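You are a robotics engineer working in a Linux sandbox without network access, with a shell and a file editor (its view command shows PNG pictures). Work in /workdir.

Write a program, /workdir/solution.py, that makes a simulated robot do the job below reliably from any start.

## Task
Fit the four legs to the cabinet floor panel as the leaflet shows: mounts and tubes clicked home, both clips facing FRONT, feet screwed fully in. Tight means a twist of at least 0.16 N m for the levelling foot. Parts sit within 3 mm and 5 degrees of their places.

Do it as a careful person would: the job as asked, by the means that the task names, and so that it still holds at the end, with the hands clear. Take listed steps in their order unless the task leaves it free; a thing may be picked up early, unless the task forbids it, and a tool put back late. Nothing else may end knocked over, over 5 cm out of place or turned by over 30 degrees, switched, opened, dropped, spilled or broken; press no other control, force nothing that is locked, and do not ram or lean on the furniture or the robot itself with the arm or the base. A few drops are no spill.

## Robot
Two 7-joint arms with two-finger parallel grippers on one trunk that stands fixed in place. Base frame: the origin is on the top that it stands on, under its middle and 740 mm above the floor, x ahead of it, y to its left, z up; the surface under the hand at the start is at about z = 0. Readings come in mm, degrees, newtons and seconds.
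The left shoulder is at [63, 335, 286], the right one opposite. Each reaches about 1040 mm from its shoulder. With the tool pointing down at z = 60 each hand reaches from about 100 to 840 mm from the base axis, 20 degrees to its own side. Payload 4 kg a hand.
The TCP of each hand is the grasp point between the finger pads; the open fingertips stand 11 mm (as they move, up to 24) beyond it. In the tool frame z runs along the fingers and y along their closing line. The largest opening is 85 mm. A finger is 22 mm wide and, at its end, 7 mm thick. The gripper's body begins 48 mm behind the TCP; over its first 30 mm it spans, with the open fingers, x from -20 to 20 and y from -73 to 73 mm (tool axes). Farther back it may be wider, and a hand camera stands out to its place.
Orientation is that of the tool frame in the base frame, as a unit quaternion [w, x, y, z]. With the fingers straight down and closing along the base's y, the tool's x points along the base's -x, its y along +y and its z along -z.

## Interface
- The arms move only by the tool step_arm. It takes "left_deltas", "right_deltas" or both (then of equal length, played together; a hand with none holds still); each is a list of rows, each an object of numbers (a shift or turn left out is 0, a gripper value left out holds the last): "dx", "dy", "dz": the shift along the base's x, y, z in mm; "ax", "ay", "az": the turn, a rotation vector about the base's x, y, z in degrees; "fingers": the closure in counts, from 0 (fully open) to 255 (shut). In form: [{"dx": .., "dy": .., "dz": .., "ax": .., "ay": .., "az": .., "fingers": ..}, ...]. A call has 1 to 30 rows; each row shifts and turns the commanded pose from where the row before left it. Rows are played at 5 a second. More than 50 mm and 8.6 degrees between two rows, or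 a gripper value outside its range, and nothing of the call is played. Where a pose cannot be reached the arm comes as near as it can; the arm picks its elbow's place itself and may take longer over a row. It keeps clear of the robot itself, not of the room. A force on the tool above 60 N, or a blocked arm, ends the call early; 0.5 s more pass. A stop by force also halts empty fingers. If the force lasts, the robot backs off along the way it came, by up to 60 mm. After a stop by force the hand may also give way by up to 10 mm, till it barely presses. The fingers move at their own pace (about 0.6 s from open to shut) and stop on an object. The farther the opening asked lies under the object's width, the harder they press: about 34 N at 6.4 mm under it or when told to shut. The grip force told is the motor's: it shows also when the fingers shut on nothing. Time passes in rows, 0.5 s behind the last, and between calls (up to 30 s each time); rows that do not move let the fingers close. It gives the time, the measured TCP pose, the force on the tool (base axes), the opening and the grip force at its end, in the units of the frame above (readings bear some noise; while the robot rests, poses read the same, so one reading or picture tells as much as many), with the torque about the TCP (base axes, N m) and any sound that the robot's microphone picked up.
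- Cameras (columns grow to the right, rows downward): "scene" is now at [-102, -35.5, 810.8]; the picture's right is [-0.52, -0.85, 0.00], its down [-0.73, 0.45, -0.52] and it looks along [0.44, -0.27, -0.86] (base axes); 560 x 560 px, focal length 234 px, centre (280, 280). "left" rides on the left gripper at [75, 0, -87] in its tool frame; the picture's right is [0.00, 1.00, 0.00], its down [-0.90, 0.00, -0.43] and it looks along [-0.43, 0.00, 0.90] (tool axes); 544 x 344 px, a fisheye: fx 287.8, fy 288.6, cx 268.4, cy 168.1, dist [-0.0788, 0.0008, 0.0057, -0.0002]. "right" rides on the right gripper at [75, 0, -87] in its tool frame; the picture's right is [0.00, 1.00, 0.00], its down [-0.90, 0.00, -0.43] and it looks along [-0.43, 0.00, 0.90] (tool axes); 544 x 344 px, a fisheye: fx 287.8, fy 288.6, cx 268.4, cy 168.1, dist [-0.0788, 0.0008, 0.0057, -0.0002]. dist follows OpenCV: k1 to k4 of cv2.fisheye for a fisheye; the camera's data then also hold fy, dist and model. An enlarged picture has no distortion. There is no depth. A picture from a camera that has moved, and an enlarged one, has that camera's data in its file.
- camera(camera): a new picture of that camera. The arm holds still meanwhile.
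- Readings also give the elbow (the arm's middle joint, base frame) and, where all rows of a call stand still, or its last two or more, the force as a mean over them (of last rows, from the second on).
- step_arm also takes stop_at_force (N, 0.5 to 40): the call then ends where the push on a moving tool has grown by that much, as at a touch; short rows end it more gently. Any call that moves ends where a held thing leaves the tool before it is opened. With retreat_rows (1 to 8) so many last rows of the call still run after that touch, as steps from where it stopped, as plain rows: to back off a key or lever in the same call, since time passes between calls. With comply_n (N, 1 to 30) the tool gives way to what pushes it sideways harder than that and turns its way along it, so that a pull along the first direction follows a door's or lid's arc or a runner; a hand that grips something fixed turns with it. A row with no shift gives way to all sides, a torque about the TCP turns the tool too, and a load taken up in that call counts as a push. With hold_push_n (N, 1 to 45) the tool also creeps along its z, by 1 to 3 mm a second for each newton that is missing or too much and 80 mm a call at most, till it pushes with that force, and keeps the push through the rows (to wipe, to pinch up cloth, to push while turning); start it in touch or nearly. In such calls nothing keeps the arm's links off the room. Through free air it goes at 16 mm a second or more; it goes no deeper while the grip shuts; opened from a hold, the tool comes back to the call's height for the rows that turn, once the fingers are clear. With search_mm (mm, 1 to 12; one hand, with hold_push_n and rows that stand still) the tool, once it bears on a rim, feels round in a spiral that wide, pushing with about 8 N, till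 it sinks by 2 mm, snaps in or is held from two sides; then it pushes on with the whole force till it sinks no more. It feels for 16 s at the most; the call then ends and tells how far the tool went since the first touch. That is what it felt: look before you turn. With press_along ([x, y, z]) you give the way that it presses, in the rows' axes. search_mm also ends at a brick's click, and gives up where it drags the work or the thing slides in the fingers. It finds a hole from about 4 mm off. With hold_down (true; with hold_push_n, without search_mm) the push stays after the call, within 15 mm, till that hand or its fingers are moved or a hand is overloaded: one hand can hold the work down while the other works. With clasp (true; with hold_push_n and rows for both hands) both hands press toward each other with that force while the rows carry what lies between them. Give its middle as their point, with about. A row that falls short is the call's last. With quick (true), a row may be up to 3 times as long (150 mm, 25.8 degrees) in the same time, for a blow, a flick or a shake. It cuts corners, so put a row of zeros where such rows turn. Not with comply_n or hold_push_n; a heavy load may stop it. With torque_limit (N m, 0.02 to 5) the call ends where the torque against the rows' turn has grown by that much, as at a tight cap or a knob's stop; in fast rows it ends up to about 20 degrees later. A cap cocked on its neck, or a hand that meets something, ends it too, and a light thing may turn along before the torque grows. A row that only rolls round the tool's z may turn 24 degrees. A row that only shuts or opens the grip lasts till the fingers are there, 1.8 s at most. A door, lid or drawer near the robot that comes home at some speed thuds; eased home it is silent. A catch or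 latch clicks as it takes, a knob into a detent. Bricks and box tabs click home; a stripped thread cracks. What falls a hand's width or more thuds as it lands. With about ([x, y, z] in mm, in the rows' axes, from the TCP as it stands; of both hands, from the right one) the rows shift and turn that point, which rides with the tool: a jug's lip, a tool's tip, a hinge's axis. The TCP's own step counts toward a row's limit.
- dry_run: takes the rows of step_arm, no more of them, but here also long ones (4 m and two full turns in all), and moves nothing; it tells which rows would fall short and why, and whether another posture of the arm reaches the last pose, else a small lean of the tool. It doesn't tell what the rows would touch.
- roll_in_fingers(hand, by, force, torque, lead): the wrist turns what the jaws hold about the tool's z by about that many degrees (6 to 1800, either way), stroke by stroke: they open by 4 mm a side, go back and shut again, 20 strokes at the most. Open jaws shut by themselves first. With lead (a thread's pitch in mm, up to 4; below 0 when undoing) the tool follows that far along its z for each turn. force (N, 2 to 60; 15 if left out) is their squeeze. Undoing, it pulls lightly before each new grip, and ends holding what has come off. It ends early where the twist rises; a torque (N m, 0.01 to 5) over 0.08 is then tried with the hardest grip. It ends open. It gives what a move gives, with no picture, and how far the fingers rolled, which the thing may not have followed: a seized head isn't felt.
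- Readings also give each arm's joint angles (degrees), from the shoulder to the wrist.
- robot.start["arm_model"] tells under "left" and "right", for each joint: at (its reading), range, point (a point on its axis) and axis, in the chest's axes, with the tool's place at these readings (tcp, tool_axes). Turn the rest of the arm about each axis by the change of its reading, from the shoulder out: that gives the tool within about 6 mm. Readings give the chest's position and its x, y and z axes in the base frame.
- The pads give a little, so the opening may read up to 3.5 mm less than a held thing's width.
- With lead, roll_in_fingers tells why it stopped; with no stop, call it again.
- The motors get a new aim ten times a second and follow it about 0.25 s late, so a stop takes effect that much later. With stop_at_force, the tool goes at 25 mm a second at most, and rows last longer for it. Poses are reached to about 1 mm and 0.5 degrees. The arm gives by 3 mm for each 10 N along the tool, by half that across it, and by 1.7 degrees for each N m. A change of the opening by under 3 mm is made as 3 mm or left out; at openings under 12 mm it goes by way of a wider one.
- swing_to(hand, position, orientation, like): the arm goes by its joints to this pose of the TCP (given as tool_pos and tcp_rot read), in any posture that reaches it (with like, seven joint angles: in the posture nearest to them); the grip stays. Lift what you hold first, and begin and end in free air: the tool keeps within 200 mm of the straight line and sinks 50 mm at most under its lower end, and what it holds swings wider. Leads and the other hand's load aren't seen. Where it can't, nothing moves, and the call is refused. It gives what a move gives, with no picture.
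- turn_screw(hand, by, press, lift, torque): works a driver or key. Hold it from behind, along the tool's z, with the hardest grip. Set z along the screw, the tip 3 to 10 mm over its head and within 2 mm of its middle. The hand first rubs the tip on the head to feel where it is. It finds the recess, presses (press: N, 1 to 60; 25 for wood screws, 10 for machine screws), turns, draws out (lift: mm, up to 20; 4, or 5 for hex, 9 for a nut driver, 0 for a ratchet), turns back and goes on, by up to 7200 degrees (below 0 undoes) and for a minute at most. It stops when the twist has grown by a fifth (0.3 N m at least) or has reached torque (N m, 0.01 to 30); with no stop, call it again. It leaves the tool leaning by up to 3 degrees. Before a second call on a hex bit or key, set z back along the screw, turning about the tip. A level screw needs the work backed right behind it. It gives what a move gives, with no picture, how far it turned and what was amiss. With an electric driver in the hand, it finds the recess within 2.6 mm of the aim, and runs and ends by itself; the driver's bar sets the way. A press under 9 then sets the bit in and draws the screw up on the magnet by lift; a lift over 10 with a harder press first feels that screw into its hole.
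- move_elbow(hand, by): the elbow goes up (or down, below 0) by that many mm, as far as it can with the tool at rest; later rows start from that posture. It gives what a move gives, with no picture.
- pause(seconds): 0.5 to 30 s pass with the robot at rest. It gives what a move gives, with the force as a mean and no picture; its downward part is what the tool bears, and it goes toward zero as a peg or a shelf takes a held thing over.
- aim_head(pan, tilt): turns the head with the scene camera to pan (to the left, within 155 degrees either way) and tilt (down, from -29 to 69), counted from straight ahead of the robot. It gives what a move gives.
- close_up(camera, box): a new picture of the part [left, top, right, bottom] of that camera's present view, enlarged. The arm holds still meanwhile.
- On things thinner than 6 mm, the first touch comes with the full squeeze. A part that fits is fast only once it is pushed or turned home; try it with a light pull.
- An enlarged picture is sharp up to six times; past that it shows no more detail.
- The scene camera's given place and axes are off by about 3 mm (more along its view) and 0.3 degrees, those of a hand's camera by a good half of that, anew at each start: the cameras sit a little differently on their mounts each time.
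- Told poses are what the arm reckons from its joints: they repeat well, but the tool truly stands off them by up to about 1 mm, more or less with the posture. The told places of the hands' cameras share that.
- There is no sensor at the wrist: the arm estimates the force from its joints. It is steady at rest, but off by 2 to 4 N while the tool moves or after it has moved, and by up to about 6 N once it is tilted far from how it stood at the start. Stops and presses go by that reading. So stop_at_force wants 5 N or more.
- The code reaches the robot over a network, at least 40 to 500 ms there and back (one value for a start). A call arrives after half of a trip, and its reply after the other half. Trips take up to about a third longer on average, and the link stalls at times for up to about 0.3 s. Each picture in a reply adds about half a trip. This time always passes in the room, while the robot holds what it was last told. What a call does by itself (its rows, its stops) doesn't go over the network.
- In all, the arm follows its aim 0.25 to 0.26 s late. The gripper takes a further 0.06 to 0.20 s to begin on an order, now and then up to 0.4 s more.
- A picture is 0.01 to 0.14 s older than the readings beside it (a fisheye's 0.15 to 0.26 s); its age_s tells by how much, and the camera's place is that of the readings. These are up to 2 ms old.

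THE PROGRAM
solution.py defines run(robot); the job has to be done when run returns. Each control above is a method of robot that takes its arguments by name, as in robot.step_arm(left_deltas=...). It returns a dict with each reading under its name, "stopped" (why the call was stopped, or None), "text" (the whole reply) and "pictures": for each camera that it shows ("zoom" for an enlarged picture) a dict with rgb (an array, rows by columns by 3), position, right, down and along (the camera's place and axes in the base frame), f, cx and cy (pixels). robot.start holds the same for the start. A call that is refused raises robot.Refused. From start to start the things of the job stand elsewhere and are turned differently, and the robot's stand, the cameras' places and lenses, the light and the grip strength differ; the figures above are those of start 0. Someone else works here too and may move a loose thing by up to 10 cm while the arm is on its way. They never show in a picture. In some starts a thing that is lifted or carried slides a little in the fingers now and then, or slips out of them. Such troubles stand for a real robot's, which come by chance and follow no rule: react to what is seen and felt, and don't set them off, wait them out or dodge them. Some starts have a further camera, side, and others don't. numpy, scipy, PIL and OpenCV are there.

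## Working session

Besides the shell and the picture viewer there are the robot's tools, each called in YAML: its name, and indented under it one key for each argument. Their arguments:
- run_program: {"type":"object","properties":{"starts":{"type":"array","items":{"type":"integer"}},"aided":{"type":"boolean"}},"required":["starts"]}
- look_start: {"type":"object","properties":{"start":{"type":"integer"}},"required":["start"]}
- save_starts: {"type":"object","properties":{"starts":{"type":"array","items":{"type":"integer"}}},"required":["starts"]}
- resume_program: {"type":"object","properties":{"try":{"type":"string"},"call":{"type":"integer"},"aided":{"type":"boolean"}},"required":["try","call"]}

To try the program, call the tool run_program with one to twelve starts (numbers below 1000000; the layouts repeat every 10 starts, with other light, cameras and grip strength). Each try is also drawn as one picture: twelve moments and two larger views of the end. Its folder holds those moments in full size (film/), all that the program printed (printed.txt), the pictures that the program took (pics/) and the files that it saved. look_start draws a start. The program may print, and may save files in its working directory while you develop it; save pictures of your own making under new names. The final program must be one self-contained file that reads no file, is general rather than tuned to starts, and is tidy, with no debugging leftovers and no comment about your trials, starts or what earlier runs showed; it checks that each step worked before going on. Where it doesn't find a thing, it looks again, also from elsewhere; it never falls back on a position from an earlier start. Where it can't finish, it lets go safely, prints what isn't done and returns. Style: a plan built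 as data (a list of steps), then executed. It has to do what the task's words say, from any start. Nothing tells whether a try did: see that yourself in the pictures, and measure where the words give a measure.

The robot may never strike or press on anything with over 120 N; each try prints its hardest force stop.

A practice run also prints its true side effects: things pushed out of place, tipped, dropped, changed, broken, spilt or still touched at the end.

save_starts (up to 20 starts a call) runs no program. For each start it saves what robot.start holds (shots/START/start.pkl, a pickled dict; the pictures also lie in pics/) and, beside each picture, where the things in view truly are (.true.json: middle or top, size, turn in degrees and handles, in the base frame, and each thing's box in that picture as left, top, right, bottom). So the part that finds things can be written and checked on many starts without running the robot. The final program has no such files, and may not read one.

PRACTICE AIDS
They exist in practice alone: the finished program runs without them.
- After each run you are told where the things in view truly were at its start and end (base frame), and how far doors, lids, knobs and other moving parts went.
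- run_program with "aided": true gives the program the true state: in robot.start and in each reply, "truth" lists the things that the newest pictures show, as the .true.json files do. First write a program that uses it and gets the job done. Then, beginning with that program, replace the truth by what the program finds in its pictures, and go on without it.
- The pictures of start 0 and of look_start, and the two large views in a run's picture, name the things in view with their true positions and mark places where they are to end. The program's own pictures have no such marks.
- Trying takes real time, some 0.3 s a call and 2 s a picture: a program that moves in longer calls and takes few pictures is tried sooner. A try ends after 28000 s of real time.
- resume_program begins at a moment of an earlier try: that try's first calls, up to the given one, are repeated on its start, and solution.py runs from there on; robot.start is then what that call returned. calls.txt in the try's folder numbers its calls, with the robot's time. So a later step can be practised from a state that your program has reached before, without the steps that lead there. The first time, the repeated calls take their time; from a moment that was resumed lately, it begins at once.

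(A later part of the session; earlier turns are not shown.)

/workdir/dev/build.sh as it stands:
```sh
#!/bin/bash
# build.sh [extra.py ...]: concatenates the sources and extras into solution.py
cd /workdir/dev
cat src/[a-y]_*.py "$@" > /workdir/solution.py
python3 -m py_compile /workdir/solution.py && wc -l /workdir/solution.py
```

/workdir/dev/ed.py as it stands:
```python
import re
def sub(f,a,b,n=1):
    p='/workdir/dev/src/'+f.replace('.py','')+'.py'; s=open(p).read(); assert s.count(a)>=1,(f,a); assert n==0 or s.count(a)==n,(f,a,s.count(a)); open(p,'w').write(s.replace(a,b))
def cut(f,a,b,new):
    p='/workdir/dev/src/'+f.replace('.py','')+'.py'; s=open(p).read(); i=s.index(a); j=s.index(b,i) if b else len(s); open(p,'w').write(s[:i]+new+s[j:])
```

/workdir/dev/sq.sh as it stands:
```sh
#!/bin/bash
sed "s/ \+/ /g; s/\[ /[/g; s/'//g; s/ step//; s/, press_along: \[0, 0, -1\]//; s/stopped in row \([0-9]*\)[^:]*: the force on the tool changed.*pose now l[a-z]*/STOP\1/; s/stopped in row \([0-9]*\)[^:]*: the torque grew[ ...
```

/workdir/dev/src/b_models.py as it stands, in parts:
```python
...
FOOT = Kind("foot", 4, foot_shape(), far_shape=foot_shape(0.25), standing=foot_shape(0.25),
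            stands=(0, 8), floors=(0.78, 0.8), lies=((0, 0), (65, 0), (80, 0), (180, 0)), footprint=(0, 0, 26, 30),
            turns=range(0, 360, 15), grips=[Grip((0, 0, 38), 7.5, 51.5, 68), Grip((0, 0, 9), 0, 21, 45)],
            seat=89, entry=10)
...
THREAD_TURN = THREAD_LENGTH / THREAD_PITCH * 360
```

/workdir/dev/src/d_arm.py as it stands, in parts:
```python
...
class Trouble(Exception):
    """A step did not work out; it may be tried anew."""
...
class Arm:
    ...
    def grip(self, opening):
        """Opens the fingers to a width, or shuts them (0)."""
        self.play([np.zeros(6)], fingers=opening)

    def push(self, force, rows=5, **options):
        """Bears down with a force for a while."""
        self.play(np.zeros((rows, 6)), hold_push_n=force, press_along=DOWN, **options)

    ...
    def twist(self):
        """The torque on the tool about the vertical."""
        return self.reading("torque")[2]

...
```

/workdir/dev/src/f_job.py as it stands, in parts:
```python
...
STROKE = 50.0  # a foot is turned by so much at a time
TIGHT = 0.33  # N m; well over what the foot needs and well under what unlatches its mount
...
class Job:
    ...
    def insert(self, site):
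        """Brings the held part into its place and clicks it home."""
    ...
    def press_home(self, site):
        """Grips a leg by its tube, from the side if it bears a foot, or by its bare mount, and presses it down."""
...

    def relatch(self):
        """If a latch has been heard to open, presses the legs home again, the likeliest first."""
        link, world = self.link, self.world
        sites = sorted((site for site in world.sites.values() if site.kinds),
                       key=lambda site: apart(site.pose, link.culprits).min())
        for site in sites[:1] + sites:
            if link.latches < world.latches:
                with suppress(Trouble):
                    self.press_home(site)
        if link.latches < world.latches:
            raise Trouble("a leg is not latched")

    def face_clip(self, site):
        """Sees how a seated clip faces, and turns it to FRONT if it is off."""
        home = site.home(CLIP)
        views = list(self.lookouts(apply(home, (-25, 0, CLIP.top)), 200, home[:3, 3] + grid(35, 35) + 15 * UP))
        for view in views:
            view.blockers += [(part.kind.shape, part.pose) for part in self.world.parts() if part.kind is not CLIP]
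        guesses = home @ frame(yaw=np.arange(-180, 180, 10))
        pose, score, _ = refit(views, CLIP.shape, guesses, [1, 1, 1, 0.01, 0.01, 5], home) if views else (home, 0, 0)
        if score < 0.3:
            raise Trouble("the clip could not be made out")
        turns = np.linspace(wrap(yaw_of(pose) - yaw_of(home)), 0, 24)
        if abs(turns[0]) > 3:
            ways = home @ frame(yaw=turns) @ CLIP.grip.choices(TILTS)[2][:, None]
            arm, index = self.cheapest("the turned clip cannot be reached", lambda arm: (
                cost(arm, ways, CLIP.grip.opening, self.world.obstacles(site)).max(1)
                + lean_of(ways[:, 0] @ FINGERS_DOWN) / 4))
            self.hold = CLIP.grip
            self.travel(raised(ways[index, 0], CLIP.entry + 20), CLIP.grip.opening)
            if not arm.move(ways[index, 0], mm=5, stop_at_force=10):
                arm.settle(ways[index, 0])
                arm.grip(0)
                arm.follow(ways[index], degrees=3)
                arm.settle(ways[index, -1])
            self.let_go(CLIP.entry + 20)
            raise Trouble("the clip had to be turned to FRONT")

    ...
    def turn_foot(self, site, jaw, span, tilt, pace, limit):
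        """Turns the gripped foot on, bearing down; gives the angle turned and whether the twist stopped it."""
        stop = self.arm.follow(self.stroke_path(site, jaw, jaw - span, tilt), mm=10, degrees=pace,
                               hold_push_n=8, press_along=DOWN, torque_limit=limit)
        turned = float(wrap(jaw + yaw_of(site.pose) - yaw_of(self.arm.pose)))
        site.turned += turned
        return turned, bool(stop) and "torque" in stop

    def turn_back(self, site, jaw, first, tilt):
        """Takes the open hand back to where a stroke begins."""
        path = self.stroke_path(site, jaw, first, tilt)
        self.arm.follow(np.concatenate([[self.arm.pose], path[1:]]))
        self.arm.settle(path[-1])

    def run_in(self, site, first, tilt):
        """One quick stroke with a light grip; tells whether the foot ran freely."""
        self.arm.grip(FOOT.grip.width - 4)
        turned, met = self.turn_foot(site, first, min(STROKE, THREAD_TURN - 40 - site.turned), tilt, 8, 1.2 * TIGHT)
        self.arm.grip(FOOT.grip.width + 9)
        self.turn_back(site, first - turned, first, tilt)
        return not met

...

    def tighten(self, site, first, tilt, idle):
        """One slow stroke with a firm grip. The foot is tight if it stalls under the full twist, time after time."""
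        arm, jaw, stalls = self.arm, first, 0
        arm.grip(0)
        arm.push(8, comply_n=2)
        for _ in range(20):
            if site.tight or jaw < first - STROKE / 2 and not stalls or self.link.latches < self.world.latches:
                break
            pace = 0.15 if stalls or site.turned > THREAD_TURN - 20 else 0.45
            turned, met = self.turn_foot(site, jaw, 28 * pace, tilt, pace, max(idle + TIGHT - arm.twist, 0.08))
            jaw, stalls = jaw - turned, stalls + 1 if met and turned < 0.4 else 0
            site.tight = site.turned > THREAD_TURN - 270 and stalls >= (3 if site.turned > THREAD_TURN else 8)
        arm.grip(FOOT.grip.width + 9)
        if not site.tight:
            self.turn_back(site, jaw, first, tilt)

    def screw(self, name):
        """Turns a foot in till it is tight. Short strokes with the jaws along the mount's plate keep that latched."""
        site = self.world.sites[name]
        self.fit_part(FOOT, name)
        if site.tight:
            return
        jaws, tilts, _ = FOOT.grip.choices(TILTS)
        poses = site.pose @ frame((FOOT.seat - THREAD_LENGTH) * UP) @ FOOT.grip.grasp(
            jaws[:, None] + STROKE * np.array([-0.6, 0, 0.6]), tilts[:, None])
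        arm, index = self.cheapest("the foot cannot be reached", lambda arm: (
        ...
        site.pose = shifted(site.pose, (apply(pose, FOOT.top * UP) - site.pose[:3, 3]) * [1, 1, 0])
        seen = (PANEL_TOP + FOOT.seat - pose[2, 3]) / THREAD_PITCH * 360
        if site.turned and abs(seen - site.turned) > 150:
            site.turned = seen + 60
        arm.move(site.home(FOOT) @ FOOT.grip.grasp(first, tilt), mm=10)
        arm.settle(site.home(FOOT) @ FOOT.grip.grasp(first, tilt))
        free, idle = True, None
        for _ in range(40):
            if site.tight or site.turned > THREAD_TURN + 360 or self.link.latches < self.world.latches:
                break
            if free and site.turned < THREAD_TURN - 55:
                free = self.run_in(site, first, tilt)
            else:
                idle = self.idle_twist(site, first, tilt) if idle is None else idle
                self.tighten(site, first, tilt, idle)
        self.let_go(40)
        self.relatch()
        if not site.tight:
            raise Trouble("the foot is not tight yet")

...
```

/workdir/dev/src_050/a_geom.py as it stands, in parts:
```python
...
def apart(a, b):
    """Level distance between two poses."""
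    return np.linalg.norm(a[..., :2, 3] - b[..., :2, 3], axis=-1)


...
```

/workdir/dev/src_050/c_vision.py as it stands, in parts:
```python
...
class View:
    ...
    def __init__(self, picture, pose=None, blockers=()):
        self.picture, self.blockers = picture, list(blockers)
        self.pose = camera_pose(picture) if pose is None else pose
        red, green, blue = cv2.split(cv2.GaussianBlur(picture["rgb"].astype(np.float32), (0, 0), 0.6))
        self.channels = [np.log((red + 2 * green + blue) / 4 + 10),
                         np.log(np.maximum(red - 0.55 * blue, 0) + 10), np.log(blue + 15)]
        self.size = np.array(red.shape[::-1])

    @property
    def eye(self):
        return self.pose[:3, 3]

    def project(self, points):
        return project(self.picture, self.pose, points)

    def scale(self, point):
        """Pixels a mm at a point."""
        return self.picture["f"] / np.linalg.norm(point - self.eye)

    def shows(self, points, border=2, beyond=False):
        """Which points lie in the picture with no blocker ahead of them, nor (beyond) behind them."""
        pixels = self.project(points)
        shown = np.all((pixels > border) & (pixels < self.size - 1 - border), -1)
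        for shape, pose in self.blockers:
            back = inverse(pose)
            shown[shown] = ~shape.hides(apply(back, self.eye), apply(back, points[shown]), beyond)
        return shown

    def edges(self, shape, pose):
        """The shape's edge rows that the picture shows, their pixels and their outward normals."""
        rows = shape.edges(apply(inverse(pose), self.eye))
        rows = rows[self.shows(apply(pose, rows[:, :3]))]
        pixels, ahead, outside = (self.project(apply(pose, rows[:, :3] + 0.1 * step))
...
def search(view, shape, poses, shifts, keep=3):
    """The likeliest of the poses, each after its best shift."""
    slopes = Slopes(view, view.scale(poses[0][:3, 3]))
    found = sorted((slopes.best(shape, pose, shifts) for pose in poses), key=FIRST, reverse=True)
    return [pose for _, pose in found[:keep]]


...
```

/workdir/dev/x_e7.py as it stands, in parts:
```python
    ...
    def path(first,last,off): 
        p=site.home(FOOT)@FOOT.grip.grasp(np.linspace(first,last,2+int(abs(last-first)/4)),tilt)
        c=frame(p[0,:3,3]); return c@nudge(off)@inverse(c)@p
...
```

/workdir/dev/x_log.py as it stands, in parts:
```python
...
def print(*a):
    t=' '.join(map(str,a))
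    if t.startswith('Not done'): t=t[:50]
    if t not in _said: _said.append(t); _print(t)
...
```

```bash
cd /workdir; show(){ awk -v t0=$2 -v t1=$3 '$1>=t0 && $1<=t1' runs/060_start$1/log.txt | dev/sq.sh 260 | sed 's/ J [-0-9 ]*/ /; s/np.float64//; s/clip(.*//; s/ount(.*//; s/tube(.*//; s/foot(.*//; s/hold_push: 8, //' | cut -c1-170; }; show 21 775 846; echo; show 26 1490 1547
```

```text
 776.0 #368 r 4 [456.2 -84.5 148.5 4.2 0.1 -0.2] F [0.9 -0.2 0.6] T [0.04, 0.27, 0.21] w 61.6 0 
 777.8 #369 r 5 [456.1 -84.8 148. 0.3 -0.1 0.1] F [0.4 0.4 -0.4] T [0.03, 0.07, 0.16] w 61.6 0 
 779.5 #370 r 4 [455.4 -84.5 147.5 -3.8 0. 0.1] F [0.2 0.7 -0.4] T [-0.01, 0.14, 0.1] w 61.6 0 
 781.1 #371 r 4 [456. -84.7 148.4 -7.1 0. 0.2] F [0.7 0.4 -0.4] T [0.04, 0.22, 0.21] w 61.6 0 
 782.8 #372 r 4 [455.7 -84.4 147.9 -10.4 0.1 -0.4] F [0.7 0.5 0. ] T [0.08, 0.21, 0.17] w 61.6 0 
 785.0 #373 r 7 [456.5 -84.6 148.4 25.3 -0.1 -0. ] F [1. -1.8 -0.7] T [0.25, 0.28, 0.08] w 61.6 0 
 786.1 #374 r 1 [456.4 -84.5 148.4 25.3 -0.1 -0. ] F [1. -1.6 -0.7] T [0.23, 0.28, 0.08] w 61.6 0 
 786.1 idle_twist 0.19 
 788.0 #375 r 1 [456. -84.8 147.4 25.7 -0.2 -0.1] F [-0.1 1.1 -0.2] T [-0.03, 0.1, 0.06] w 51.2 31 
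 789.9 #376 r 5 {comply_n: 2} [456.3 -84.8 147.4 25.7 -0. 0.1] F [-1.9 0.1 6.9] T [-0.07, -0.01, 0.06] w 51.2 31 
 796.8 #377 r 30 {torque_li: (0.46)} [456. -84.8 147.2 13.1 -0.2 -0. ] F [0.6 0.1 10.7] T [0.06, 0.26, 0.17] w 51.2 31 
 804.8 #378 r 30 {torque_li: (0.35)} [455.9 -84.7 147.1 1. -0.2 0.1] F [1.5 -0.1 8.4] T [-0.04, 0.26, 0.27] w 51.2 31 
 811.6 #379 r 30 {torque_li: (0.25)} [456.1 -84.7 147.1 -2.7 -0.1 0.1] F [-0.4 1.4 7.3] T [-0.22, 0.21, 0.36] w 51.2 31 
 813.5 #380 r 1 [456. -84.7 147. -2.6 -0.1 0. ] F [0.2 1.3 -0.3] T [-0.14, 0.14, 0.16] w 61.2 0 
 815.7 #381 r 6 [455.5 -85.5 143.5 24.8 0.2 0. ] F [0.4 -0.4 0.4] T [0.01, 0.08, 0.21] w 61.2 0 
 816.7 #382 r 1 [456. -84.4 146. 24.8 0.2 0. ] F [1.8 0.2 -0.7] T [-0.03, 0.34, 0.16] w 61.2 0 
 817.9 #383 r 1 [456.1 -84.4 147.4 25.3 0.1 0.1] F [0.2 0.2 0.1] T [0.09, 0.12, 0.17] w 61.2 0 
 817.9 tighten False turned 1068 
 819.6 #384 r 1 [456.1 -84.6 147.7 25.3 0.1 0. ] F [0.2 0.1 0.4] T [0.08, 0.12, 0.17] w 51.6 32 
 821.4 #385 r 5 {comply_n: 2} [456.1 -84.5 147.6 25.3 -0. 0. ] F [-0.5 -1.2 7.7] T [-0.01, 0.15, 0.19] w 51.6 32 
 830.6 #386 r 30 {torque_li: (0.33)} [456.1 -84.5 147.6 21.7 -0.1 -0. ] F [-0.1 -0.6 6.6] T [0.11, -0.09, 0.46] w 51.6 32 
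 832.8 #387 r 30 {torque_li: 0.08} [456. -84.6 147.6 21.3 -0.2 -0. ] F [-0.1 -0.8 -0.2] T [0.21, -0.02, 0.44] w 51.6 31 TSTOP6 
 834.3 #388 r 30 {torque_li: 0.08} [456.1 -84.6 147.6 21.3 -0.2 -0. ] F [-0.3 -0.6 0. ] T [0.15, 0.0, 0.43] w 51.6 32 TSTOP4 
 835.8 #389 r 30 {torque_li: (0.09)} [456.1 -84.6 147.6 21.3 -0.2 -0. ] F [-0.3 -0.7 -0.2] T [0.15, 0.0, 0.43] w 51.6 31 TSTOP4 
 837.4 #390 r 30 {torque_li: (0.09)} [456.1 -84.6 147.6 21.3 -0.2 -0. ] F [-0.5 -0.7 0. ] T [0.16, -0.02, 0.42] w 51.6 31 TSTOP4 
 839.0 #391 r 30 {torque_li: (0.1)} [456.1 -84.6 147.6 21.3 -0.2 -0. ] F [-0.4 -0.9 0. ] T [0.19, 0.0, 0.42] w 51.6 31 TSTOP4 
 840.6 #392 r 30 {torque_li: (0.1)} [456.1 -84.6 147.6 21.3 -0.3 -0.1] F [-0.5 -0.8 -0.1] T [0.17, -0.01, 0.42] w 51.6 32 TSTOP4 
 842.1 #393 r 30 {torque_li: (0.1)} [456.1 -84.6 147.6 21.3 -0.3 -0.1] F [-0.4 -0.9 0.1] T [0.18, 0.0, 0.42] w 51.6 32 TSTOP4 
 843.7 #394 r 30 {torque_li: (0.1)} [456.1 -84.6 147.6 21.3 -0.3 -0.1] F [-0.6 -0.7 0. ] T [0.17, -0.03, 0.42] w 51.6 32 TSTOP4 
 845.2 #395 r 1 [456.1 -84.6 147.6 21.3 -0.3 -0.1] F [-0.1 -0.5 -0.3] T [0.16, 0.02, 0.35] w 61.2 0 
 845.2 tighten True turned 1072 

1491.0 #631 r 4 [455.7 -274.4 148.3 -7.3 -0.1 0. ] F [0.7 0.7 1.7] T [0.02, 0.16, -0.14] w 60.8 0 
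1492.7 #632 r 4 [455.7 -274.7 148. -11. -0. 0. ] F [-0.1 0.4 1.4] T [0.06, 0.11, -0.1] w 60.8 0 
1494.9 #633 r 7 [456.2 -274.1 147.9 25.3 -0.2 0.2] F [0.2 2.2 1.5] T [-0.22, -0.05, -0.12] w 60.8 0 
1494.9 idle_twist -0.08 
1497.0 #634 r 1 [456.5 -274.2 148.3 25.3 -0.2 0.3] F [0.3 1.9 1.6] T [-0.22, -0.04, -0.13] w 51.2 36 
1498.8 #635 r 5 {comply_n: 2} [456.7 -274.2 148.3 25.3 -0.1 0.3] F [-2. 1.5 10.1] T [-0.21, 0.09, -0.1] w 51.2 35 
1506.1 #636 r 30 {torque_li: (0.35)} [456.7 -274.2 148.2 12.9 -0.3 0.3] F [-2.1 1.3 8.8] T [-0.13, -0.05, -0.02] w 51.2 36 
1513.8 #637 r 30 {torque_li: (0.27)} [456.6 -274.2 148.1 0.8 -0.3 0.3] F [-3. 1.1 8.1] T [-0.13, -0.05, 0.17] w 51.2 35 
1520.7 #638 r 30 {torque_li: 0.08} [456.5 -274.1 148.1 -2.6 -0.3 0.4] F [-1.1 1.5 1.4] T [-0.12, -0.09, 0.13] w 51.2 36 TSTOP25 
1522.2 #639 r 1 [456.5 -274.1 148. -2.6 -0.3 0.4] F [-0.8 1.8 1.1] T [-0.12, -0.05, 0.08] w 60.8 0 
1524.4 #640 r 6 [456.4 -274.5 147.9 25. 0. -0.2] F [-0.1 0.3 1.3] T [0.0, 0.04, 0.06] w 60.8 0 
1524.4 tighten False turned 1068 
1526.3 #641 r 1 [456.3 -274.2 148. 25. 0. -0.2] F [-0.2 0.5 1.5] T [-0.03, 0.01, 0.07] w 51.7 35 
1528.2 #642 r 5 {comply_n: 2} [456.5 -274.2 148. 25. 0. -0.2] F [-2. 0.1 8. ] T [-0.01, 0.07, 0.07] w 51.7 35 
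1532.5 #643 r 30 {torque_li: (0.18)} [456.4 -274.2 148. 24. 0. -0.2] F [-0.3 0.3 1.6] T [-0.03, 0.04, 0.13] w 51.7 35 TSTOP11 
1534.3 #644 r 30 {torque_li: (0.12)} [456.4 -274.2 148. 23.9 0. -0.2] F [-0.4 0.2 1.7] T [0.02, 0.07, 0.16] w 51.7 35 TSTOP6 
1535.9 #645 r 30 {torque_li: (0.09)} [456.3 -274.1 148. 23.8 0. -0.2] F [-0.3 0.1 1.7] T [0.03, 0.06, 0.15] w 51.7 35 TSTOP4 
1537.5 #646 r 30 {torque_li: (0.1)} [456.3 -274.1 148. 23.8 0.1 -0.3] F [-0.3 0.2 1.8] T [0.01, 0.04, 0.15] w 51.7 36 TSTOP4 
1539.1 #647 r 30 {torque_li: (0.1)} [456.3 -274.1 148. 23.7 0.1 -0.3] F [-0.3 0. 1.7] T [0.03, 0.05, 0.16] w 51.7 35 TSTOP4 
1540.6 #648 r 30 {torque_li: (0.09)} [456.3 -274.1 148. 23.7 0.1 -0.3] F [-0.4 -0.1 1.7] T [0.04, 0.05, 0.16] w 51.7 35 TSTOP4 
1542.1 #649 r 30 {torque_li: (0.09)} [456.3 -274.1 148. 23.5 0.1 -0.3] F [-0.3 0. 1.8] T [0.03, 0.06, 0.17] w 51.7 36 TSTOP4 
1543.6 #650 r 30 {torque_li: 0.08} [456.3 -274.1 148. 23.5 0.1 -0.3] F [-0.3 0. 1.8] T [0.04, 0.05, 0.17] w 51.7 35 TSTOP4 
1545.1 #651 r 30 {torque_li: 0.08} [456.3 -274.1 148. 23.5 0.1 -0.3] F [-0.2 0.1 1.8] T [0.03, 0.06, 0.16] w 51.7 35 TSTOP4 
1546.4 #652 r 1 [456.4 -274.1 148. 23.5 0.1 -0.3] F [0. 0.2 1.5] T [0.05, 0.07, 0.11] w 61.2 0 
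1546.4 tighten True turned 1069 
```

```bash
cd /workdir; cat > dev/legs.py <<'E'
import re,sys,glob
for d in sorted(glob.glob('runs/%s_start*'%sys.argv[1])):
    L=open(d+'/log.txt').read().splitlines()
    out=[];cur=None
    for l in L:
        if '=====' in l and 'screw' in l and (cur is None or cur['t']!=l.split('=====')[1].split('call')[0]):
            cur=dict(t=l.split('=====')[1].split('call')[0],f=[],tw=[],idle=None,m=[]); out.append(cur)
        if '=====' in l and 'screw' not in l: cur=None
        if cur is None: continue
        m=re.search(r'foot\((-?\d+),(-?\d+),(1[123]\d)\)(-?\d+)/',l)
        if m and 'sight' not in l: cur['f'].append((int(m[3]),int(m[4])))
        m=re.search(r'idle_twist (\S+)',l)
        if m: cur['idle']=float(m[1])
        m=re.search(r'torque_li.* T \[[^,]*, [^,]*, ([-0-9.]*)\]',l)
        if m: cur['tw'].append(float(m[1]))
        m=re.search(r'tighten True turned (\d+)',l)
        if m: cur['c']=int(m[1]); cur['end']=cur['f'][-1]
    print(d[-7:],' | '.join('%s c%s z%d rot%d tw%.2f'%(c['t'].split()[2][0]+c['t'].split()[3][0],c.get('c'),c['end'][0],(c['f'][0][1]-c['end'][1]+180)%360-180+1080,c['tw'][-1]-c['idle']) for c in out if 'c' in c))
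E
python3 dev/legs.py 060
```

```text
start20 bl c1082 z119 rot1078 tw0.21 | br c1084 z119 rot1082 tw0.13 | fl c1084 z119 rot1082 tw0.12 | fr c1083 z119 rot1082 tw0.05
start21 bl c1072 z119 rot1071 tw0.23 | br c1068 z119 rot1069 tw0.21 | fl c1083 z119 rot1081 tw0.17 | fr c1083 z119 rot1082 tw0.21
start22 bl c1082 z119 rot1082 tw0.16 | br c1082 z119 rot1081 tw0.16 | fl c1083 z119 rot1081 tw0.17 | fr c1083 z119 rot1082 tw0.14
start23 bl c1072 z119 rot1070 tw0.22 | br c1084 z119 rot1083 tw0.16 | fl c1084 z119 rot1082 tw0.17 | fr c1075 z119 rot1071 tw0.22
start24 bl c1085 z119 rot1081 tw0.14 | br c1081 z119 rot1078 tw0.20 | fl c1079 z119 rot1077 tw0.19 | fr c1085 z119 rot1082 tw0.09
start25 bl c1085 z119 rot1082 tw0.12 | br c1082 z119 rot1082 tw0.14 | fl c1084 z118 rot1083 tw0.15 | fr c1072 z119 rot1072 tw0.21
start26 bl c1085 z119 rot1081 tw0.08 | br c1069 z119 rot1069 tw0.24 | fl c1069 z119 rot1068 tw0.32 | fr c1082 z118 rot1081 tw0.24
start27 bl c1083 z119 rot1082 tw0.21 | br c1084 z119 rot1082 tw0.14 | fl c1081 z119 rot1079 tw0.24 | fr c1085 z119 rot1081 tw0.11
start28 bl c1085 z119 rot1081 tw0.19 | br c1086 z119 rot1082 tw0.21 | fl c1084 z119 rot1082 tw0.15 | fr c1080 z119 rot1078 tw0.17
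start29 bl c1081 z119 rot1078 tw0.18 | br c1084 z119 rot1082 tw0.10 | fl c1084 z119 rot1081 tw0.18 | fr c1084 z119 rot1081 tw0.13
```

```bash
cd /workdir/dev; cp -r src src_060; cat > /tmp/e.py <<'E'
import sys; sys.path.insert(0,'/workdir/dev')
from ed import *
cut('f_job','    def tighten(self','    def screw(self','''    def tighten(self, site, first, tilt, idle):
        """One slow stroke with a firm grip; tells whether the foot ran freely.

        The foot is tight if it stalls time after time; short of the thread's end, under more and more twist.
        """
        arm, jaw, stalls, extra = self.arm, first, 0, 0.0
        arm.grip(0)
        arm.push(8, comply_n=2)
        for _ in range(24):
            if site.tight or jaw < first - STROKE / 2 and not stalls or self.unlatched:
                break
            pace = 0.15 if stalls or extra or site.turned > THREAD_TURN - 20 else 0.45
            limit = max(idle + TIGHT - arm.twist, 0.08) + extra
            turned, met = self.turn_foot(site, jaw, 28 * pace, tilt, pace, limit)
            jaw, stalls = jaw - turned, stalls + 1 if met and turned < 0.4 else 0
            if stalls and site.turned < THREAD_TURN:
                extra = min(extra + 0.03, 0.2)
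            enough = 3 if site.turned > THREAD_TURN or self.unlatched else 8
            site.tight = site.turned > THREAD_TURN - 270 and stalls >= enough
        arm.grip(FOOT.grip.width + 9)
        if not site.tight:
            self.turn_back(site, jaw, first, tilt)
        return not extra

''')
sub('f_job','''            if site.tight or site.turned > THREAD_TURN + 360 or self.link.latches < self.world.latches:''','''            if site.tight or site.turned > THREAD_TURN + 360 or self.unlatched:''')
sub('f_job','''                free = self.run_in(site, first, tilt)
''','''                free, idle = self.run_in(site, first, tilt), None
''')
sub('f_job','''                self.tighten(site, first, tilt, idle)
''','''                free = self.tighten(site, first, tilt, idle)
''')
cut('f_job','    def relatch(self','    def face_clip','''    @property
    def unlatched(self):
        """Whether fewer latches have been heard to stay shut than the seated parts have."""
        return self.link.latches < self.world.latches

    def relatch(self):
        """If a latch has been heard to open, presses the legs home again, the likeliest first."""
        sites = sorted((site for site in self.world.sites.values() if site.kinds),
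                       key=lambda site: apart(site.pose, self.link.culprits).min())
        for site in sites[:1] + sites:
            if self.unlatched:
                with suppress(Trouble):
                    self.press_home(site)
        if self.unlatched:
            raise Trouble("a leg is not latched")

''')
E
python3 /tmp/e.py; ./build.sh x_log.py; cat src/c_vision.py
```

```text
2068 /workdir/solution.py
# ---------------------------------------------------------------- seeing

CELL = 48.0
CELLS = np.array([(x, y, 0) for x in np.arange(-130, 800, CELL) for y in np.arange(-1000, 1000, CELL)], float)


class View:
    """A picture with its camera's pose; `blockers` are (shape, pose) pairs that may hide things."""

    def __init__(self, picture, pose=None, blockers=()):
        self.picture, self.blockers = picture, list(blockers)
        self.pose = camera_pose(picture) if pose is None else pose
        red, green, blue = cv2.split(cv2.GaussianBlur(picture["rgb"].astype(np.float32), (0, 0), 0.6))
        self.channels = [np.log((red + 2 * green + blue) / 4 + 10),
                         np.log(np.maximum(red - 0.55 * blue, 0) + 10), np.log(blue + 15)]
        self.size = np.array(red.shape[::-1])

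    @property
    def eye(self):
        return self.pose[:3, 3]

    def project(self, points):
        return project(self.picture, self.pose, points)

    def scale(self, point):
        """Pixels a mm at a point."""
        return self.picture["f"] / np.linalg.norm(point - self.eye)

    def shows(self, points, border=2, beyond=False):
        """Which points lie in the picture with no blocker ahead of them, nor (beyond) behind them."""
        pixels = self.project(points)
        shown = np.all((pixels > border) & (pixels < self.size - 1 - border), -1)
        for shape, pose in self.blockers:
            back = inverse(pose)
            shown[shown] = ~shape.hides(apply(back, self.eye), apply(back, points[shown]), beyond)
        return shown

    def edges(self, shape, pose):
        """The shape's edge rows that the picture shows, their pixels and their outward normals."""
        rows = shape.edges(apply(inverse(pose), self.eye))
        rows = rows[self.shows(apply(pose, rows[:, :3]))]
        pixels, ahead, outside = (self.project(apply(pose, rows[:, :3] + 0.1 * step))
                                  for step in (0, rows[:, 3:6], rows[:, 6:9]))
        normals = unit(ahead - pixels) @ [[0, 1], [-1, 0]]
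        return rows, pixels, normals * np.sign(np.sum(normals * (outside - pixels), 1))[:, None]

    def steps(self, rows, pixels, normals, reach, scale, count=3):
        """The strongest steps in brightness across each edge: their offsets and strengths."""
        blur = max(0.8, 0.12 * scale)
        pitch = blur / 2
        offsets = np.arange(-int(reach / pitch) - 6, int(reach / pitch) + 7) * pitch
        profiles = np.zeros((len(rows), len(offsets)), np.float32)
        for along in np.linspace(-0.6, 0.6, 5) * scale:
            at = (pixels + along * normals @ [[0, 1], [-1, 0]])[:, None] + offsets[:, None] * normals[:, None]
            for channel in np.unique(rows[:, 9]).astype(int):
                own = rows[:, 9] == channel
                profiles[own] += cv2.remap(self.channels[channel], at[own].astype(np.float32), None,
                                           cv2.INTER_LINEAR, borderMode=cv2.BORDER_REPLICATE) / 5
        taps = np.arange(-5, 6) * np.exp(-np.arange(-5, 6) ** 2 / 8)
        rise = cv2.filter2D(profiles, -1, (taps / taps[6:].sum())[None].astype(np.float32))[:, 5:-5]
        rise = np.where(rows[:, 10:11] == 0, abs(rise), rise * rows[:, 10:11])
        before, middle, after = rise[:, :-2], rise[:, 1:-1], rise[:, 2:]
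        peaks = np.where((middle > before) & (middle >= after), middle, 0)
        places = offsets[6:-6] + pitch * (after - before) / np.maximum(4 * middle - 2 * before - 2 * after, 1e-6)
        best = np.argsort(-peaks, 1)[:, :count]
        peaks = np.take_along_axis(peaks, best, 1)
        strength = np.clip((peaks - 0.03) / 0.09, 0, 1) * np.sqrt(np.clip(peaks / (peaks[:, :1] + 1e-6), 0, 1))
        return np.where(peaks > 0, np.take_along_axis(places, best, 1), 0), strength


def camera_pose(picture):
    pose = frame(picture["position"])
    axes = np.c_[picture["right"], picture["down"], picture["along"]]
    pose[:3, :3] = Rotation.from_matrix(axes).as_matrix()
    return pose


def project(lens, pose, points):
    """Pixels (column, row) of points for a camera at a pose."""
    x, y, z = np.moveaxis((points - pose[:3, 3]) @ pose[:3, :3], -1, 0)
    if lens.get("model") == "fisheye":
        off = np.maximum(np.hypot(x, y), 1e-9)
        angle = np.minimum(np.arctan2(off, z), 1.5)
        gain = angle * (1 + sum(k * angle ** (2 * n + 2) for n, k in enumerate(lens["dist"]))) / off
    else:
        gain = 1 / np.maximum(z, 1e-3)
    return np.stack([lens["cx"] - 0.5 + lens["f"] * x * gain,
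                     lens["cy"] - 0.5 + lens.get("fy", lens["f"]) * y * gain], -1)


def match(rates, offsets, strength, weights, spread, sofar, reach, fine):
    """Robust linear fit of edge offsets (mm): the step, and how well each edge then agrees."""
    step, prior = np.zeros(len(spread)), np.diag(1 / np.square(spread))
    for width in np.geomspace(max(reach / 2, fine), fine, 8):
        miss = offsets - (rates @ step)[:, None]
        belief = strength * np.exp(-0.5 * (miss / width) ** 2)
        belief *= (weights / (belief.sum(1) + 0.15) / (3 * width) ** 2)[:, None]
        step = np.linalg.solve(rates.T * belief.sum(1) @ rates + prior,
                               rates.T @ np.sum(belief * offsets, 1) - prior @ sofar)
    miss = offsets - (rates @ step)[:, None]
    return step, np.max(strength * np.exp(-0.5 * (miss / (2 * fine)) ** 4), 1)


def fit(views, shape, guess, spread, reach=2.5, axes=None):
    """Lays a shape's edges on those of the pictures.

    `spread` tells how far the pose may be off along and about `axes` (the base's if None).
    Returns the pose, the share of its edges found, and their number.
    """
    axes = frame(guess[:3, 3]) if axes is None else axes
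    local, total = inverse(axes) @ guess, np.zeros(6)
    pose, score, weights = guess, 0.0, ()
    scales = [view.scale(apply(guess, shape.table[:, :3].mean(0))) for view in views]
    fine = max(0.25, 0.5 / min(scales))
    for share in (1.0, 0.6, 0.4):
        span, found = max(reach * share, 4 * fine), []
        for view, scale in zip(views, scales):
            rows, pixels, normals = view.edges(shape, pose)
            if len(rows) < 10:
                return pose, 0.0, len(rows)
            offsets, strength = view.steps(rows, pixels, normals, span * scale, scale)
            moved = [view.project(apply(axes @ nudge(total + 0.1 * e) @ local, rows[:, :3])) for e in np.eye(6)]
            rates = np.sum((np.array(moved) - pixels) * normals, -1).T / (0.1 * scale)
            found.append((rates, offsets / scale, strength, rows[:, 11]))
        rates, offsets, strength, weights = map(np.concatenate, zip(*found))
        step, agree = match(rates, offsets, strength, weights, spread, total, span, fine)
        total = total + step
        pose, score = axes @ nudge(total) @ local, np.average(agree, weights=weights)
    return pose, score, len(weights)


def refit(views, shape, guesses, spread, axes):
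    """The best fit from the guesses and from starts to all sides of the best, while that helps."""
    best = max((fit(views, shape, guess, spread, axes=axes) for guess in guesses), key=SECOND)
    steps = [way * size for size in np.diag(spread) if size.max() > 1 for way in (-1.2, 1.2)]
    for _ in range(4):
        starts = [best[0]] + [axes @ nudge(step) @ inverse(axes) @ best[0] for step in steps]
        other = max((fit(views, shape, start, spread, axes=axes) for start in starts), key=SECOND)
        gain, best = other[1] - best[1], max(best, other, key=SECOND)
        if gain < 0.02:
            break
    return fit(views, shape, best[0], spread, 1.2, axes)


class Slopes:
    """Directions of a picture's edges, coarse enough to search on a grid of `step` mm."""

    def __init__(self, view, scale, step=2.0):
        self.view, self.zoom = view, min(1.0, 3.0 / (step * scale))
        self.fields = []
        for channel in view.channels:
            small = cv2.resize(channel, None, fx=self.zoom, fy=self.zoom, interpolation=cv2.INTER_AREA)
            slope = np.dstack([cv2.Sobel(small, -1, 1, 0), cv2.Sobel(small, -1, 0, 1)]) / 4
            slope /= np.sqrt(np.sum(slope ** 2, 2, keepdims=True) + 0.1 ** 2)
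            self.fields.append(cv2.GaussianBlur(slope, (0, 0), 0.3 * step * scale * self.zoom))

    def best(self, shape, pose, shifts):
        """The shift of the pose that lays the shape's edges best on the picture's: score and pose."""
        rows, pixels, normals = self.view.edges(shape, pose)
        if len(rows) < shape.least:
            return 0.0, pose
        thin = slice(None, None, max(1, len(rows) // 70))
        rows, pixels, normals = rows[thin], pixels[thin], normals[thin]
        points = apply(pose, rows[:, :3])
        rates = np.stack([self.view.project(points + e) - pixels for e in np.eye(3)], 1)
        at = (((pixels[:, None] + shifts @ rates) + 0.5) * self.zoom - 0.5).astype(np.float32)
        total = np.zeros(len(shifts))
        for channel in np.unique(rows[:, 9]).astype(int):
            own = rows[:, 9] == channel
            slope = cv2.remap(self.fields[channel], at[own], None, cv2.INTER_LINEAR)
            along = slope[..., 0] * normals[own, :1] + slope[..., 1] * normals[own, 1:]
            sign = rows[own, 10:11]
            total += rows[own, 11] @ np.where(sign == 0, abs(along), np.maximum(along * sign, -0.1))
        return total.max() / rows[:, 11].sum(), shifted(pose, shifts[total.argmax()])


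def plane(centre, half, step):
    """A level square of points, in rows and columns."""
    line = np.arange(-int(half / step), int(half / step) + 1) * step
    return centre + np.stack(np.meshgrid(line, line, 0.0), -1)[:, :, 0]


def grid(half, step):
    """Level shifts up to `half` either way."""
    return plane(0.0, half, step).reshape(-1, 3)


def search(view, shape, poses, shifts, keep=3):
    """The likeliest of the poses, each after its best shift."""
    slopes = Slopes(view, view.scale(poses[0][:3, 3]))
    found = sorted((slopes.best(shape, pose, shifts) for pose in poses), key=FIRST, reverse=True)
    return [pose for _, pose in found[:keep]]


class Ground:
    """A view laid on a level plane: 1 where it shows plastic, -1 where wood, 0 where it cannot tell."""

    STEP = 2.5

    def __init__(self, view, kind, centre, half):
        self.eye, self.points = view.eye, plane(centre, half, self.STEP)
        shown = view.shows(self.points.reshape(-1, 3), beyond=True).reshape(len(self.points), -1)
        shown = cv2.erode(shown.astype(np.uint8), np.ones((3, 3), np.uint8)) > 0
        blur = max(0.5, 0.3 * self.STEP * view.scale(view.eye * [1, 1, 0]))
        red, _, blue = cv2.split(cv2.GaussianBlur(view.picture["rgb"].astype(np.float32), (0, 0), blur) + 2)
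        warmth = cv2.remap(np.log(red / blue), view.project(self.points).astype(np.float32), None, cv2.INTER_LINEAR)
        wood = np.percentile(warmth[shown], 70) if shown.any() else 0.0
        nearby = cv2.medianBlur(np.clip(128 + 200 * (warmth - wood) * shown, 0, 255).astype(np.uint8), 51)
        paleness = wood + np.maximum((nearby - 128.0) / 200, -0.12) - warmth
        self.signs = (np.clip(2.5 * (paleness / kind.paleness - 1), -0.4, 1) * shown).astype(np.float32)

    def cast(self, points):
        """The cells (column, row) in which points are seen."""
        seen = self.eye + (points - self.eye) * (self.points[0, 0, 2] - self.eye[2]) / (points[..., 2:] - self.eye[2])
        return (seen - self.points[0, 0])[..., :2] / self.STEP

    def overlaps(self, shape, pose, shifts):
        """For each shift of a pose: how much plastic its silhouette covers, less wood in it and plastic round it."""
        middle = apply(pose, shape.middle)
        stencil, anchor = np.zeros((57, 57), np.uint8), self.cast(middle)
        for hull in shape.hulls:
            cells = np.round(4 * (self.cast(apply(pose, hull)) - anchor + 28)).astype(np.int32)
            cv2.fillConvexPoly(stencil, cv2.convexHull(cells), 1, shift=2)
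        border = cv2.dilate(stencil, np.ones((5, 5), np.uint8)) - stencil
        sums = sum(cv2.filter2D(signs, -1, kernel.astype(np.float32), borderType=cv2.BORDER_CONSTANT)
                   for signs, kernel in ((self.signs, stencil), (-np.maximum(self.signs, 0), border)))
        return cv2.remap(sums, self.cast(middle + shifts)[None].astype(np.float32), None, cv2.INTER_LINEAR)[0]

    def blobs(self):
        """The middles of the patches of plastic that are about as large as a part."""
        patches = cv2.morphologyEx((self.signs > 0).astype(np.uint8), cv2.MORPH_CLOSE, np.ones((3, 3), np.uint8))
        count, labels, sizes, _ = cv2.connectedComponentsWithStats(patches)
        return [self.points[labels == label].mean(0) for label in range(1, count)
                if 250 < sizes[label, 4] * self.STEP ** 2 < 9000 and 6 <= min(sizes[label, 2:4])
                and max(sizes[label, 2:4]) * self.STEP < 160]


def locate(views, kind, place, floor):
    """The pose and the score of a part that lies in any way near a place, on a floor or a little higher."""
    shape, spread = kind.fallen, [3, 3, 3, 8, 8, 8]
    grounds = [Ground(view, kind, place, 110) for view in views]
    shifts = np.vstack([grid(40, 2.5) + (floor + height) * UP for height in (0, 6, 12, 19, 25, 30, 37)])

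    def cover(pose, shifts=np.zeros((1, 3))):
        sums = np.mean([ground.overlaps(shape, pose, shifts) for ground in grounds], 0)
        sums /= 1 + np.sum(shifts[:, :2] ** 2, 1) / 40 ** 2
        return sums.max(), shifted(pose, shifts[sums.argmax()])

    def ranked(poses):
        found = [cover(pose, shifts) for pose in frame(place * [1, 1, 0]) @ poses]
        return [pose for _, pose in sorted(found, key=FIRST, reverse=True)]

    def evidence(result):
        pose, score, count = result
        sunk = apply(pose, shape.corners)[:, 2].min() < floor - 4
        return 0.0 if sunk else (score - 0.2) * np.sqrt(count * max(cover(pose)[0] - 20, 0))

    starts, leaning = [ranked(poses)[0] for poses in kind.tumbles()], ranked(kind.turnings())
    for _ in range(4):
        starts.append(next(pose for pose in leaning if all(kind.unlike(pose, other) > 25 for other in starts)))
    fits = [fit(views, shape, start, spread, 5.0, frame(apply(start, shape.middle))) for start in starts]
    fits = [refit(views, shape, [pose], spread, frame(apply(pose, shape.middle)))
            for pose, _, _ in sorted(fits, key=evidence)[-3:]]
    best = max(fits, key=evidence)
    if kind is TUBE and abs(best[0][2, 2]) < 0.7:  # a lying tube's outline hardly tells its ends apart
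        spins = frame(yaw=np.arange(0, 90, 15))
        guesses = best[0] @ np.vstack([spins, frame(kind.top * UP, pitch=180) @ spins])
        best = refit(views, shape, guesses, spread, frame(apply(best[0], kind.top / 2 * UP)))
    return best[0], best[1] * (evidence(best) > 0)


def colour_maps(view):
    """Where a picture is dark or grey plastic, and where it is white and narrow."""
    red, _, blue = cv2.split(np.log(cv2.GaussianBlur(view.picture["rgb"].astype(np.float32), (0, 0), 0.8) + 10))
    warmth, grey = red - blue, view.channels[GREY]
    wooden = warmth > np.percentile(warmth[grey > np.percentile(grey, 30)], 55)
    wood_warmth, wood_grey = np.median(warmth[wooden]), np.median(grey[wooden])
    pale = warmth < wood_warmth - 0.22
    plastic = (pale & (grey < wood_grey + 0.15)) | (grey < wood_grey - 0.7)
    width = int(12 * view.scale(view.eye * [1, 1, 0])) | 1
    ridge = cv2.morphologyEx(view.channels[BLUE], cv2.MORPH_TOPHAT, np.ones((width, width), np.uint8))
    return plastic, pale & (ridge > 0.25)


def share_on(view, mask, places, pattern):
    """For each place, the share of the pattern's points round it that lie on the mask."""
    at = view.project(places[:, None] + pattern).astype(np.float32)
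    return np.concatenate([cv2.remap(mask.astype(np.float32), chunk, None, cv2.INTER_NEAREST).mean(1)
                           for chunk in np.array_split(at, len(at) // 30000 + 1)])


def scan(view, kind):
    """The poses at which a view seems to show parts of a kind as they are laid out, best first."""
    plastic, white = colour_maps(view)
    shape, shifts, found = kind.far_shape, grid(CELL / 2, 2.0), []
    slopes = Slopes(view, view.scale(view.eye * [1, 1, 0]))
    sharp = view.picture["f"] / np.linalg.norm(CELLS - view.eye, axis=1) > 0.45
    for cell in CELLS[sharp & view.shows(CELLS + 20 * UP, -20)]:
        for height in kind.stands:
            places = cell + height * UP + shape.middle + shifts
            if shape.channel == BLUE:
                likely = share_on(view, white, places, np.c_[arc(19), np.zeros(61)]) > 0.25
            else:
                likely = share_on(view, plastic, places, grid(10, 5)) > 0.75
            if likely.any():
                poses = frame(cell + height * UP, np.arange(0, 360 / len(kind.turns), kind.step))
                found.append(max((slopes.best(shape, pose, shifts[likely]) for pose in poses), key=FIRST))
    return [pose for score, pose in sorted(found, key=FIRST, reverse=True) if score > kind.floors[0]]


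def sample(view, points):
    """Brightness at points."""
    at = view.project(points).astype(np.float32)
    return cv2.remap(view.channels[GREY], at.reshape(-1, at.shape[-2], 2), None, cv2.INTER_LINEAR)


def dark_spots(view, centre, half=650, step=1.5):
    """Places at the height of the panel's top where a picture shows a spot of a hole's size."""
    points = plane(np.r_[centre[:2], PANEL_TOP], half, step)
    grey = cv2.GaussianBlur(sample(view, points), (0, 0), 1.8 / step)
    ring = np.zeros((15, 15), np.uint8)
    cv2.circle(ring, (7, 7), round(9 / step), 1)
    depth = cv2.erode(grey, ring) - grey
    peaks = (depth == cv2.dilate(depth, np.ones((7, 7), np.uint8))) & (depth > 0.15)
    return points[peaks][view.shows(points[peaks])]


def find_panel(view):
    """The panel's pose from its holes and its lettering, or None."""
    spots = dark_spots(view, view.eye + view.pose[:3, 2] * view.eye[2])
    gaps = spots[:, None] - spots
    best, most = None, 5
    for a, b in np.argwhere(abs(np.linalg.norm(gaps, axis=2) - 64) < 3):
        yaw = np.degrees(np.arctan2(gaps[a, b, 0], -gaps[a, b, 1]))
        for x, y in SITES.values():
            holes = apply(frame((spots[a] + spots[b]) / 2, yaw), np.c_[HOLES - (x, y), np.zeros(8)])
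            misses = np.linalg.norm(holes[:, None] - spots, axis=2)
            near = misses.min(1) < 10
            if near.sum() > most:
                seen, model = spots[misses.argmin(1)[near]], HOLES[near] @ [1, 1j]
                turn = np.vdot(model - model.mean(), seen[:, :2] @ [1, 1j])
                pose = frame(seen.mean(0), np.angle(turn, deg=True)) @ frame(np.r_[-HOLES[near].mean(0), 0])
                if abs(apply(pose, np.c_[HOLES[near], np.zeros(len(seen))]) - seen).max() < 3.5:
                    best, most = pose, near.sum()
    if best is None:
        return None
    ways = [best, best @ frame(yaw=180)]
    if not all(view.shows(apply(way, LETTERING)).mean() > 0.8 for way in ways):
        return None
    print_marks = [np.median(abs(sample(view, apply(way, LETTERING)) - sample(view, apply(way, LETTERING + (0, 4, 0)))))
                   for way in ways]
    return ways[int(np.argmax(print_marks))] if max(print_marks) > 2 * min(print_marks) else None


def find_leaflet(view, panel):
    """The pose of the leaflet that stands by the panel, and how well it shows."""
    shape, shifts = LEAFLET, grid(100, 8.0)
    slopes = Slopes(view, view.scale(panel[:3, 3]), 8.0)
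    poses = [frame(panel[:3, 3] * [1, 1, 0] + (x, y, 0), yaw)
             for x in (0, 200, 400) for y in (-200, 0, 200) for yaw in range(-45, 46, 3)]
    _, pose = max((slopes.best(shape, pose, shifts) for pose in poses), key=FIRST)
    return fit([view], shape, pose, [10, 10, 0.01, 0.01, 0.01, 3], 16.0)[:2]


def calibrate(views, shape, guess):
    """How the camera truly sits against its supposed pose, from views of one level thing."""
    sightings = []
    for view in views:
        pose, score, _ = fit([view], shape, guess, [4, 4, 2, 0.3, 0.3, 2], 6.0)
        if score > 0.6:
            sightings.append((view, view.project(apply(pose, shape.table[::5, :3]))))
    if len(sightings) < len(views) - 1:
        return None

    def misses(values):
        points = apply(guess @ frame(values[6:9], values[9]), shape.table[::5, :3])
        seen = [(project(view.picture, view.pose @ nudge(values[:6]), points) - pixels).ravel()
                / (view.scale(guess[:3, 3]) * 0.15 * np.sqrt(len(points))) for view, pixels in sightings]
        return np.concatenate(seen + [values / [3, 3, 3, 0.25, 0.25, 0.25, 9, 9, 0.3, 9]])

    values = least_squares(misses, np.zeros(10)).x
    return nudge(values[:6])
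```

```bash
cd /workdir/dev; ./build.sh; awk 'length>120{print FILENAME":"FNR": "length": "$0}' src/*.py; python3 -m pyflakes ../solution.py 2>&1 | head; python3 - <<'E'
import ast,re
s=open('/workdir/solution.py').read(); t=ast.parse(s)
names=set()
for n in ast.walk(t):
    if isinstance(n,(ast.FunctionDef,ast.ClassDef)): names.add(n.name)
    if isinstance(n,ast.Name) and isinstance(n.ctx,ast.Store): names.add(n.id)
    if isinstance(n,ast.Attribute) and isinstance(n.ctx,ast.Store): names.add(n.attr)
    if isinstance(n,ast.arg): names.add(n.arg)
    if isinstance(n,ast.alias): names.add(n.name)
print([n for n in sorted(names) if len(re.findall(r'\b'+re.escape(n)+r'\b',s))<2])
# unused locals
for f in ast.walk(t):
    if isinstance(f,ast.FunctionDef):
        st={n.id for n in ast.walk(f) if isinstance(n,ast.Name) and isinstance(n.ctx,ast.Store)}|{a.arg for a in f.args.args}
        ld={n.id for n in ast.walk(f) if isinstance(n,ast.Name) and isinstance(n.ctx,ast.Load)}
        u=st-ld-{'_','self'}
        if u: print(f.name,u)
E
sed -n 262,284p src/f_job.py
```

```text
1981 /workdir/solution.py
src/d_arm.py:34: 127:     gaps = np.hypot(np.maximum(np.hypot(along, across) - rounding, 0), centres[..., 2] - np.clip(centres[..., 2], bottom, top))
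src/f_job.py:143: 122:         yaws, tilts, backs = (values.ravel() for values in np.meshgrid(np.arange(0, 360, 15), (-15, 0, 15, 30), (0, 110)))
src/f_job.py:262: 124:         poses = poses[clearance(poses, corners, [part.obstacle() for part in self.world.parts(but)] + self.world.robot) > 6]
src/f_job.py:269: 124:                 holds[arm, grip] = barring(bars + [cost(arm, pose @ grasps, grip.opening, obstacles, -1) for pose in poses])
src/f_job.py:308: 122:                 costs = barring(cost(arm, part.pose @ grasps, grip.opening, self.world.fixtures(), -1)) + tightness + rest
src/f_job.py:712: 122:         + [(f"click the {name} {kind.name} home", Job.fit_part, (kind, name)) for kind in (MOUNT, TUBE) for name in SITES]
python3.13: No module named pyflakes
['numpy']
press_home {'jaws'}
        poses = poses[clearance(poses, corners, [part.obstacle() for part in self.world.parts(but)] + self.world.robot) > 6]
        toppling = 3.0 * (apply(poses, kind.shape.middle)[:, 2] > PANEL_TOP + 33)
        prospects = barring(np.array([option[0] for option in self.best_grasps(kind, poses, site, but)])) + toppling
        obstacles, holds, onward = self.world.obstacles(but), {}, {}
        for grip in kind.grips:
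            grasps, bars = grip.choices(ALL_TILTS)[2], brushing(kind, grip, ALL_TILTS, poses)
            for arm in self.fit_arms():
                holds[arm, grip] = barring(bars + [cost(arm, pose @ grasps, grip.opening, obstacles, -1) for pose in poses])
        for _ in range(3):
            for hold, costs in holds.items():
                alike = (costs + prospects[:, None]).min(0).reshape(len(ALL_TILTS), len(kind.turns), -1)
                onward[hold] = np.broadcast_to(alike.min(1, keepdims=True), alike.shape).ravel()
                prospects = np.minimum(prospects, (costs + onward[hold]).min(1) + toppling + 15)
        return poses, prospects, onward

    def resting_place(self, part, arm, grip, grasp, places, prospects):
        """The best of the places for laying down a part that is held in a grasp."""
        poses = places[:, None] @ frame(yaw=np.array(part.kind.turns))
        costs = barring(cost(arm, poses @ grasp, grip.opening, self.world.obstacles(part), -1.5))
        if np.isinf(costs).all():
            raise Trouble(f"there is no place for the {part.kind.name}")
        return poses.reshape(-1, 4, 4)[np.argmin(costs + np.minimum(prospects, 1000)[:, None])]
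```

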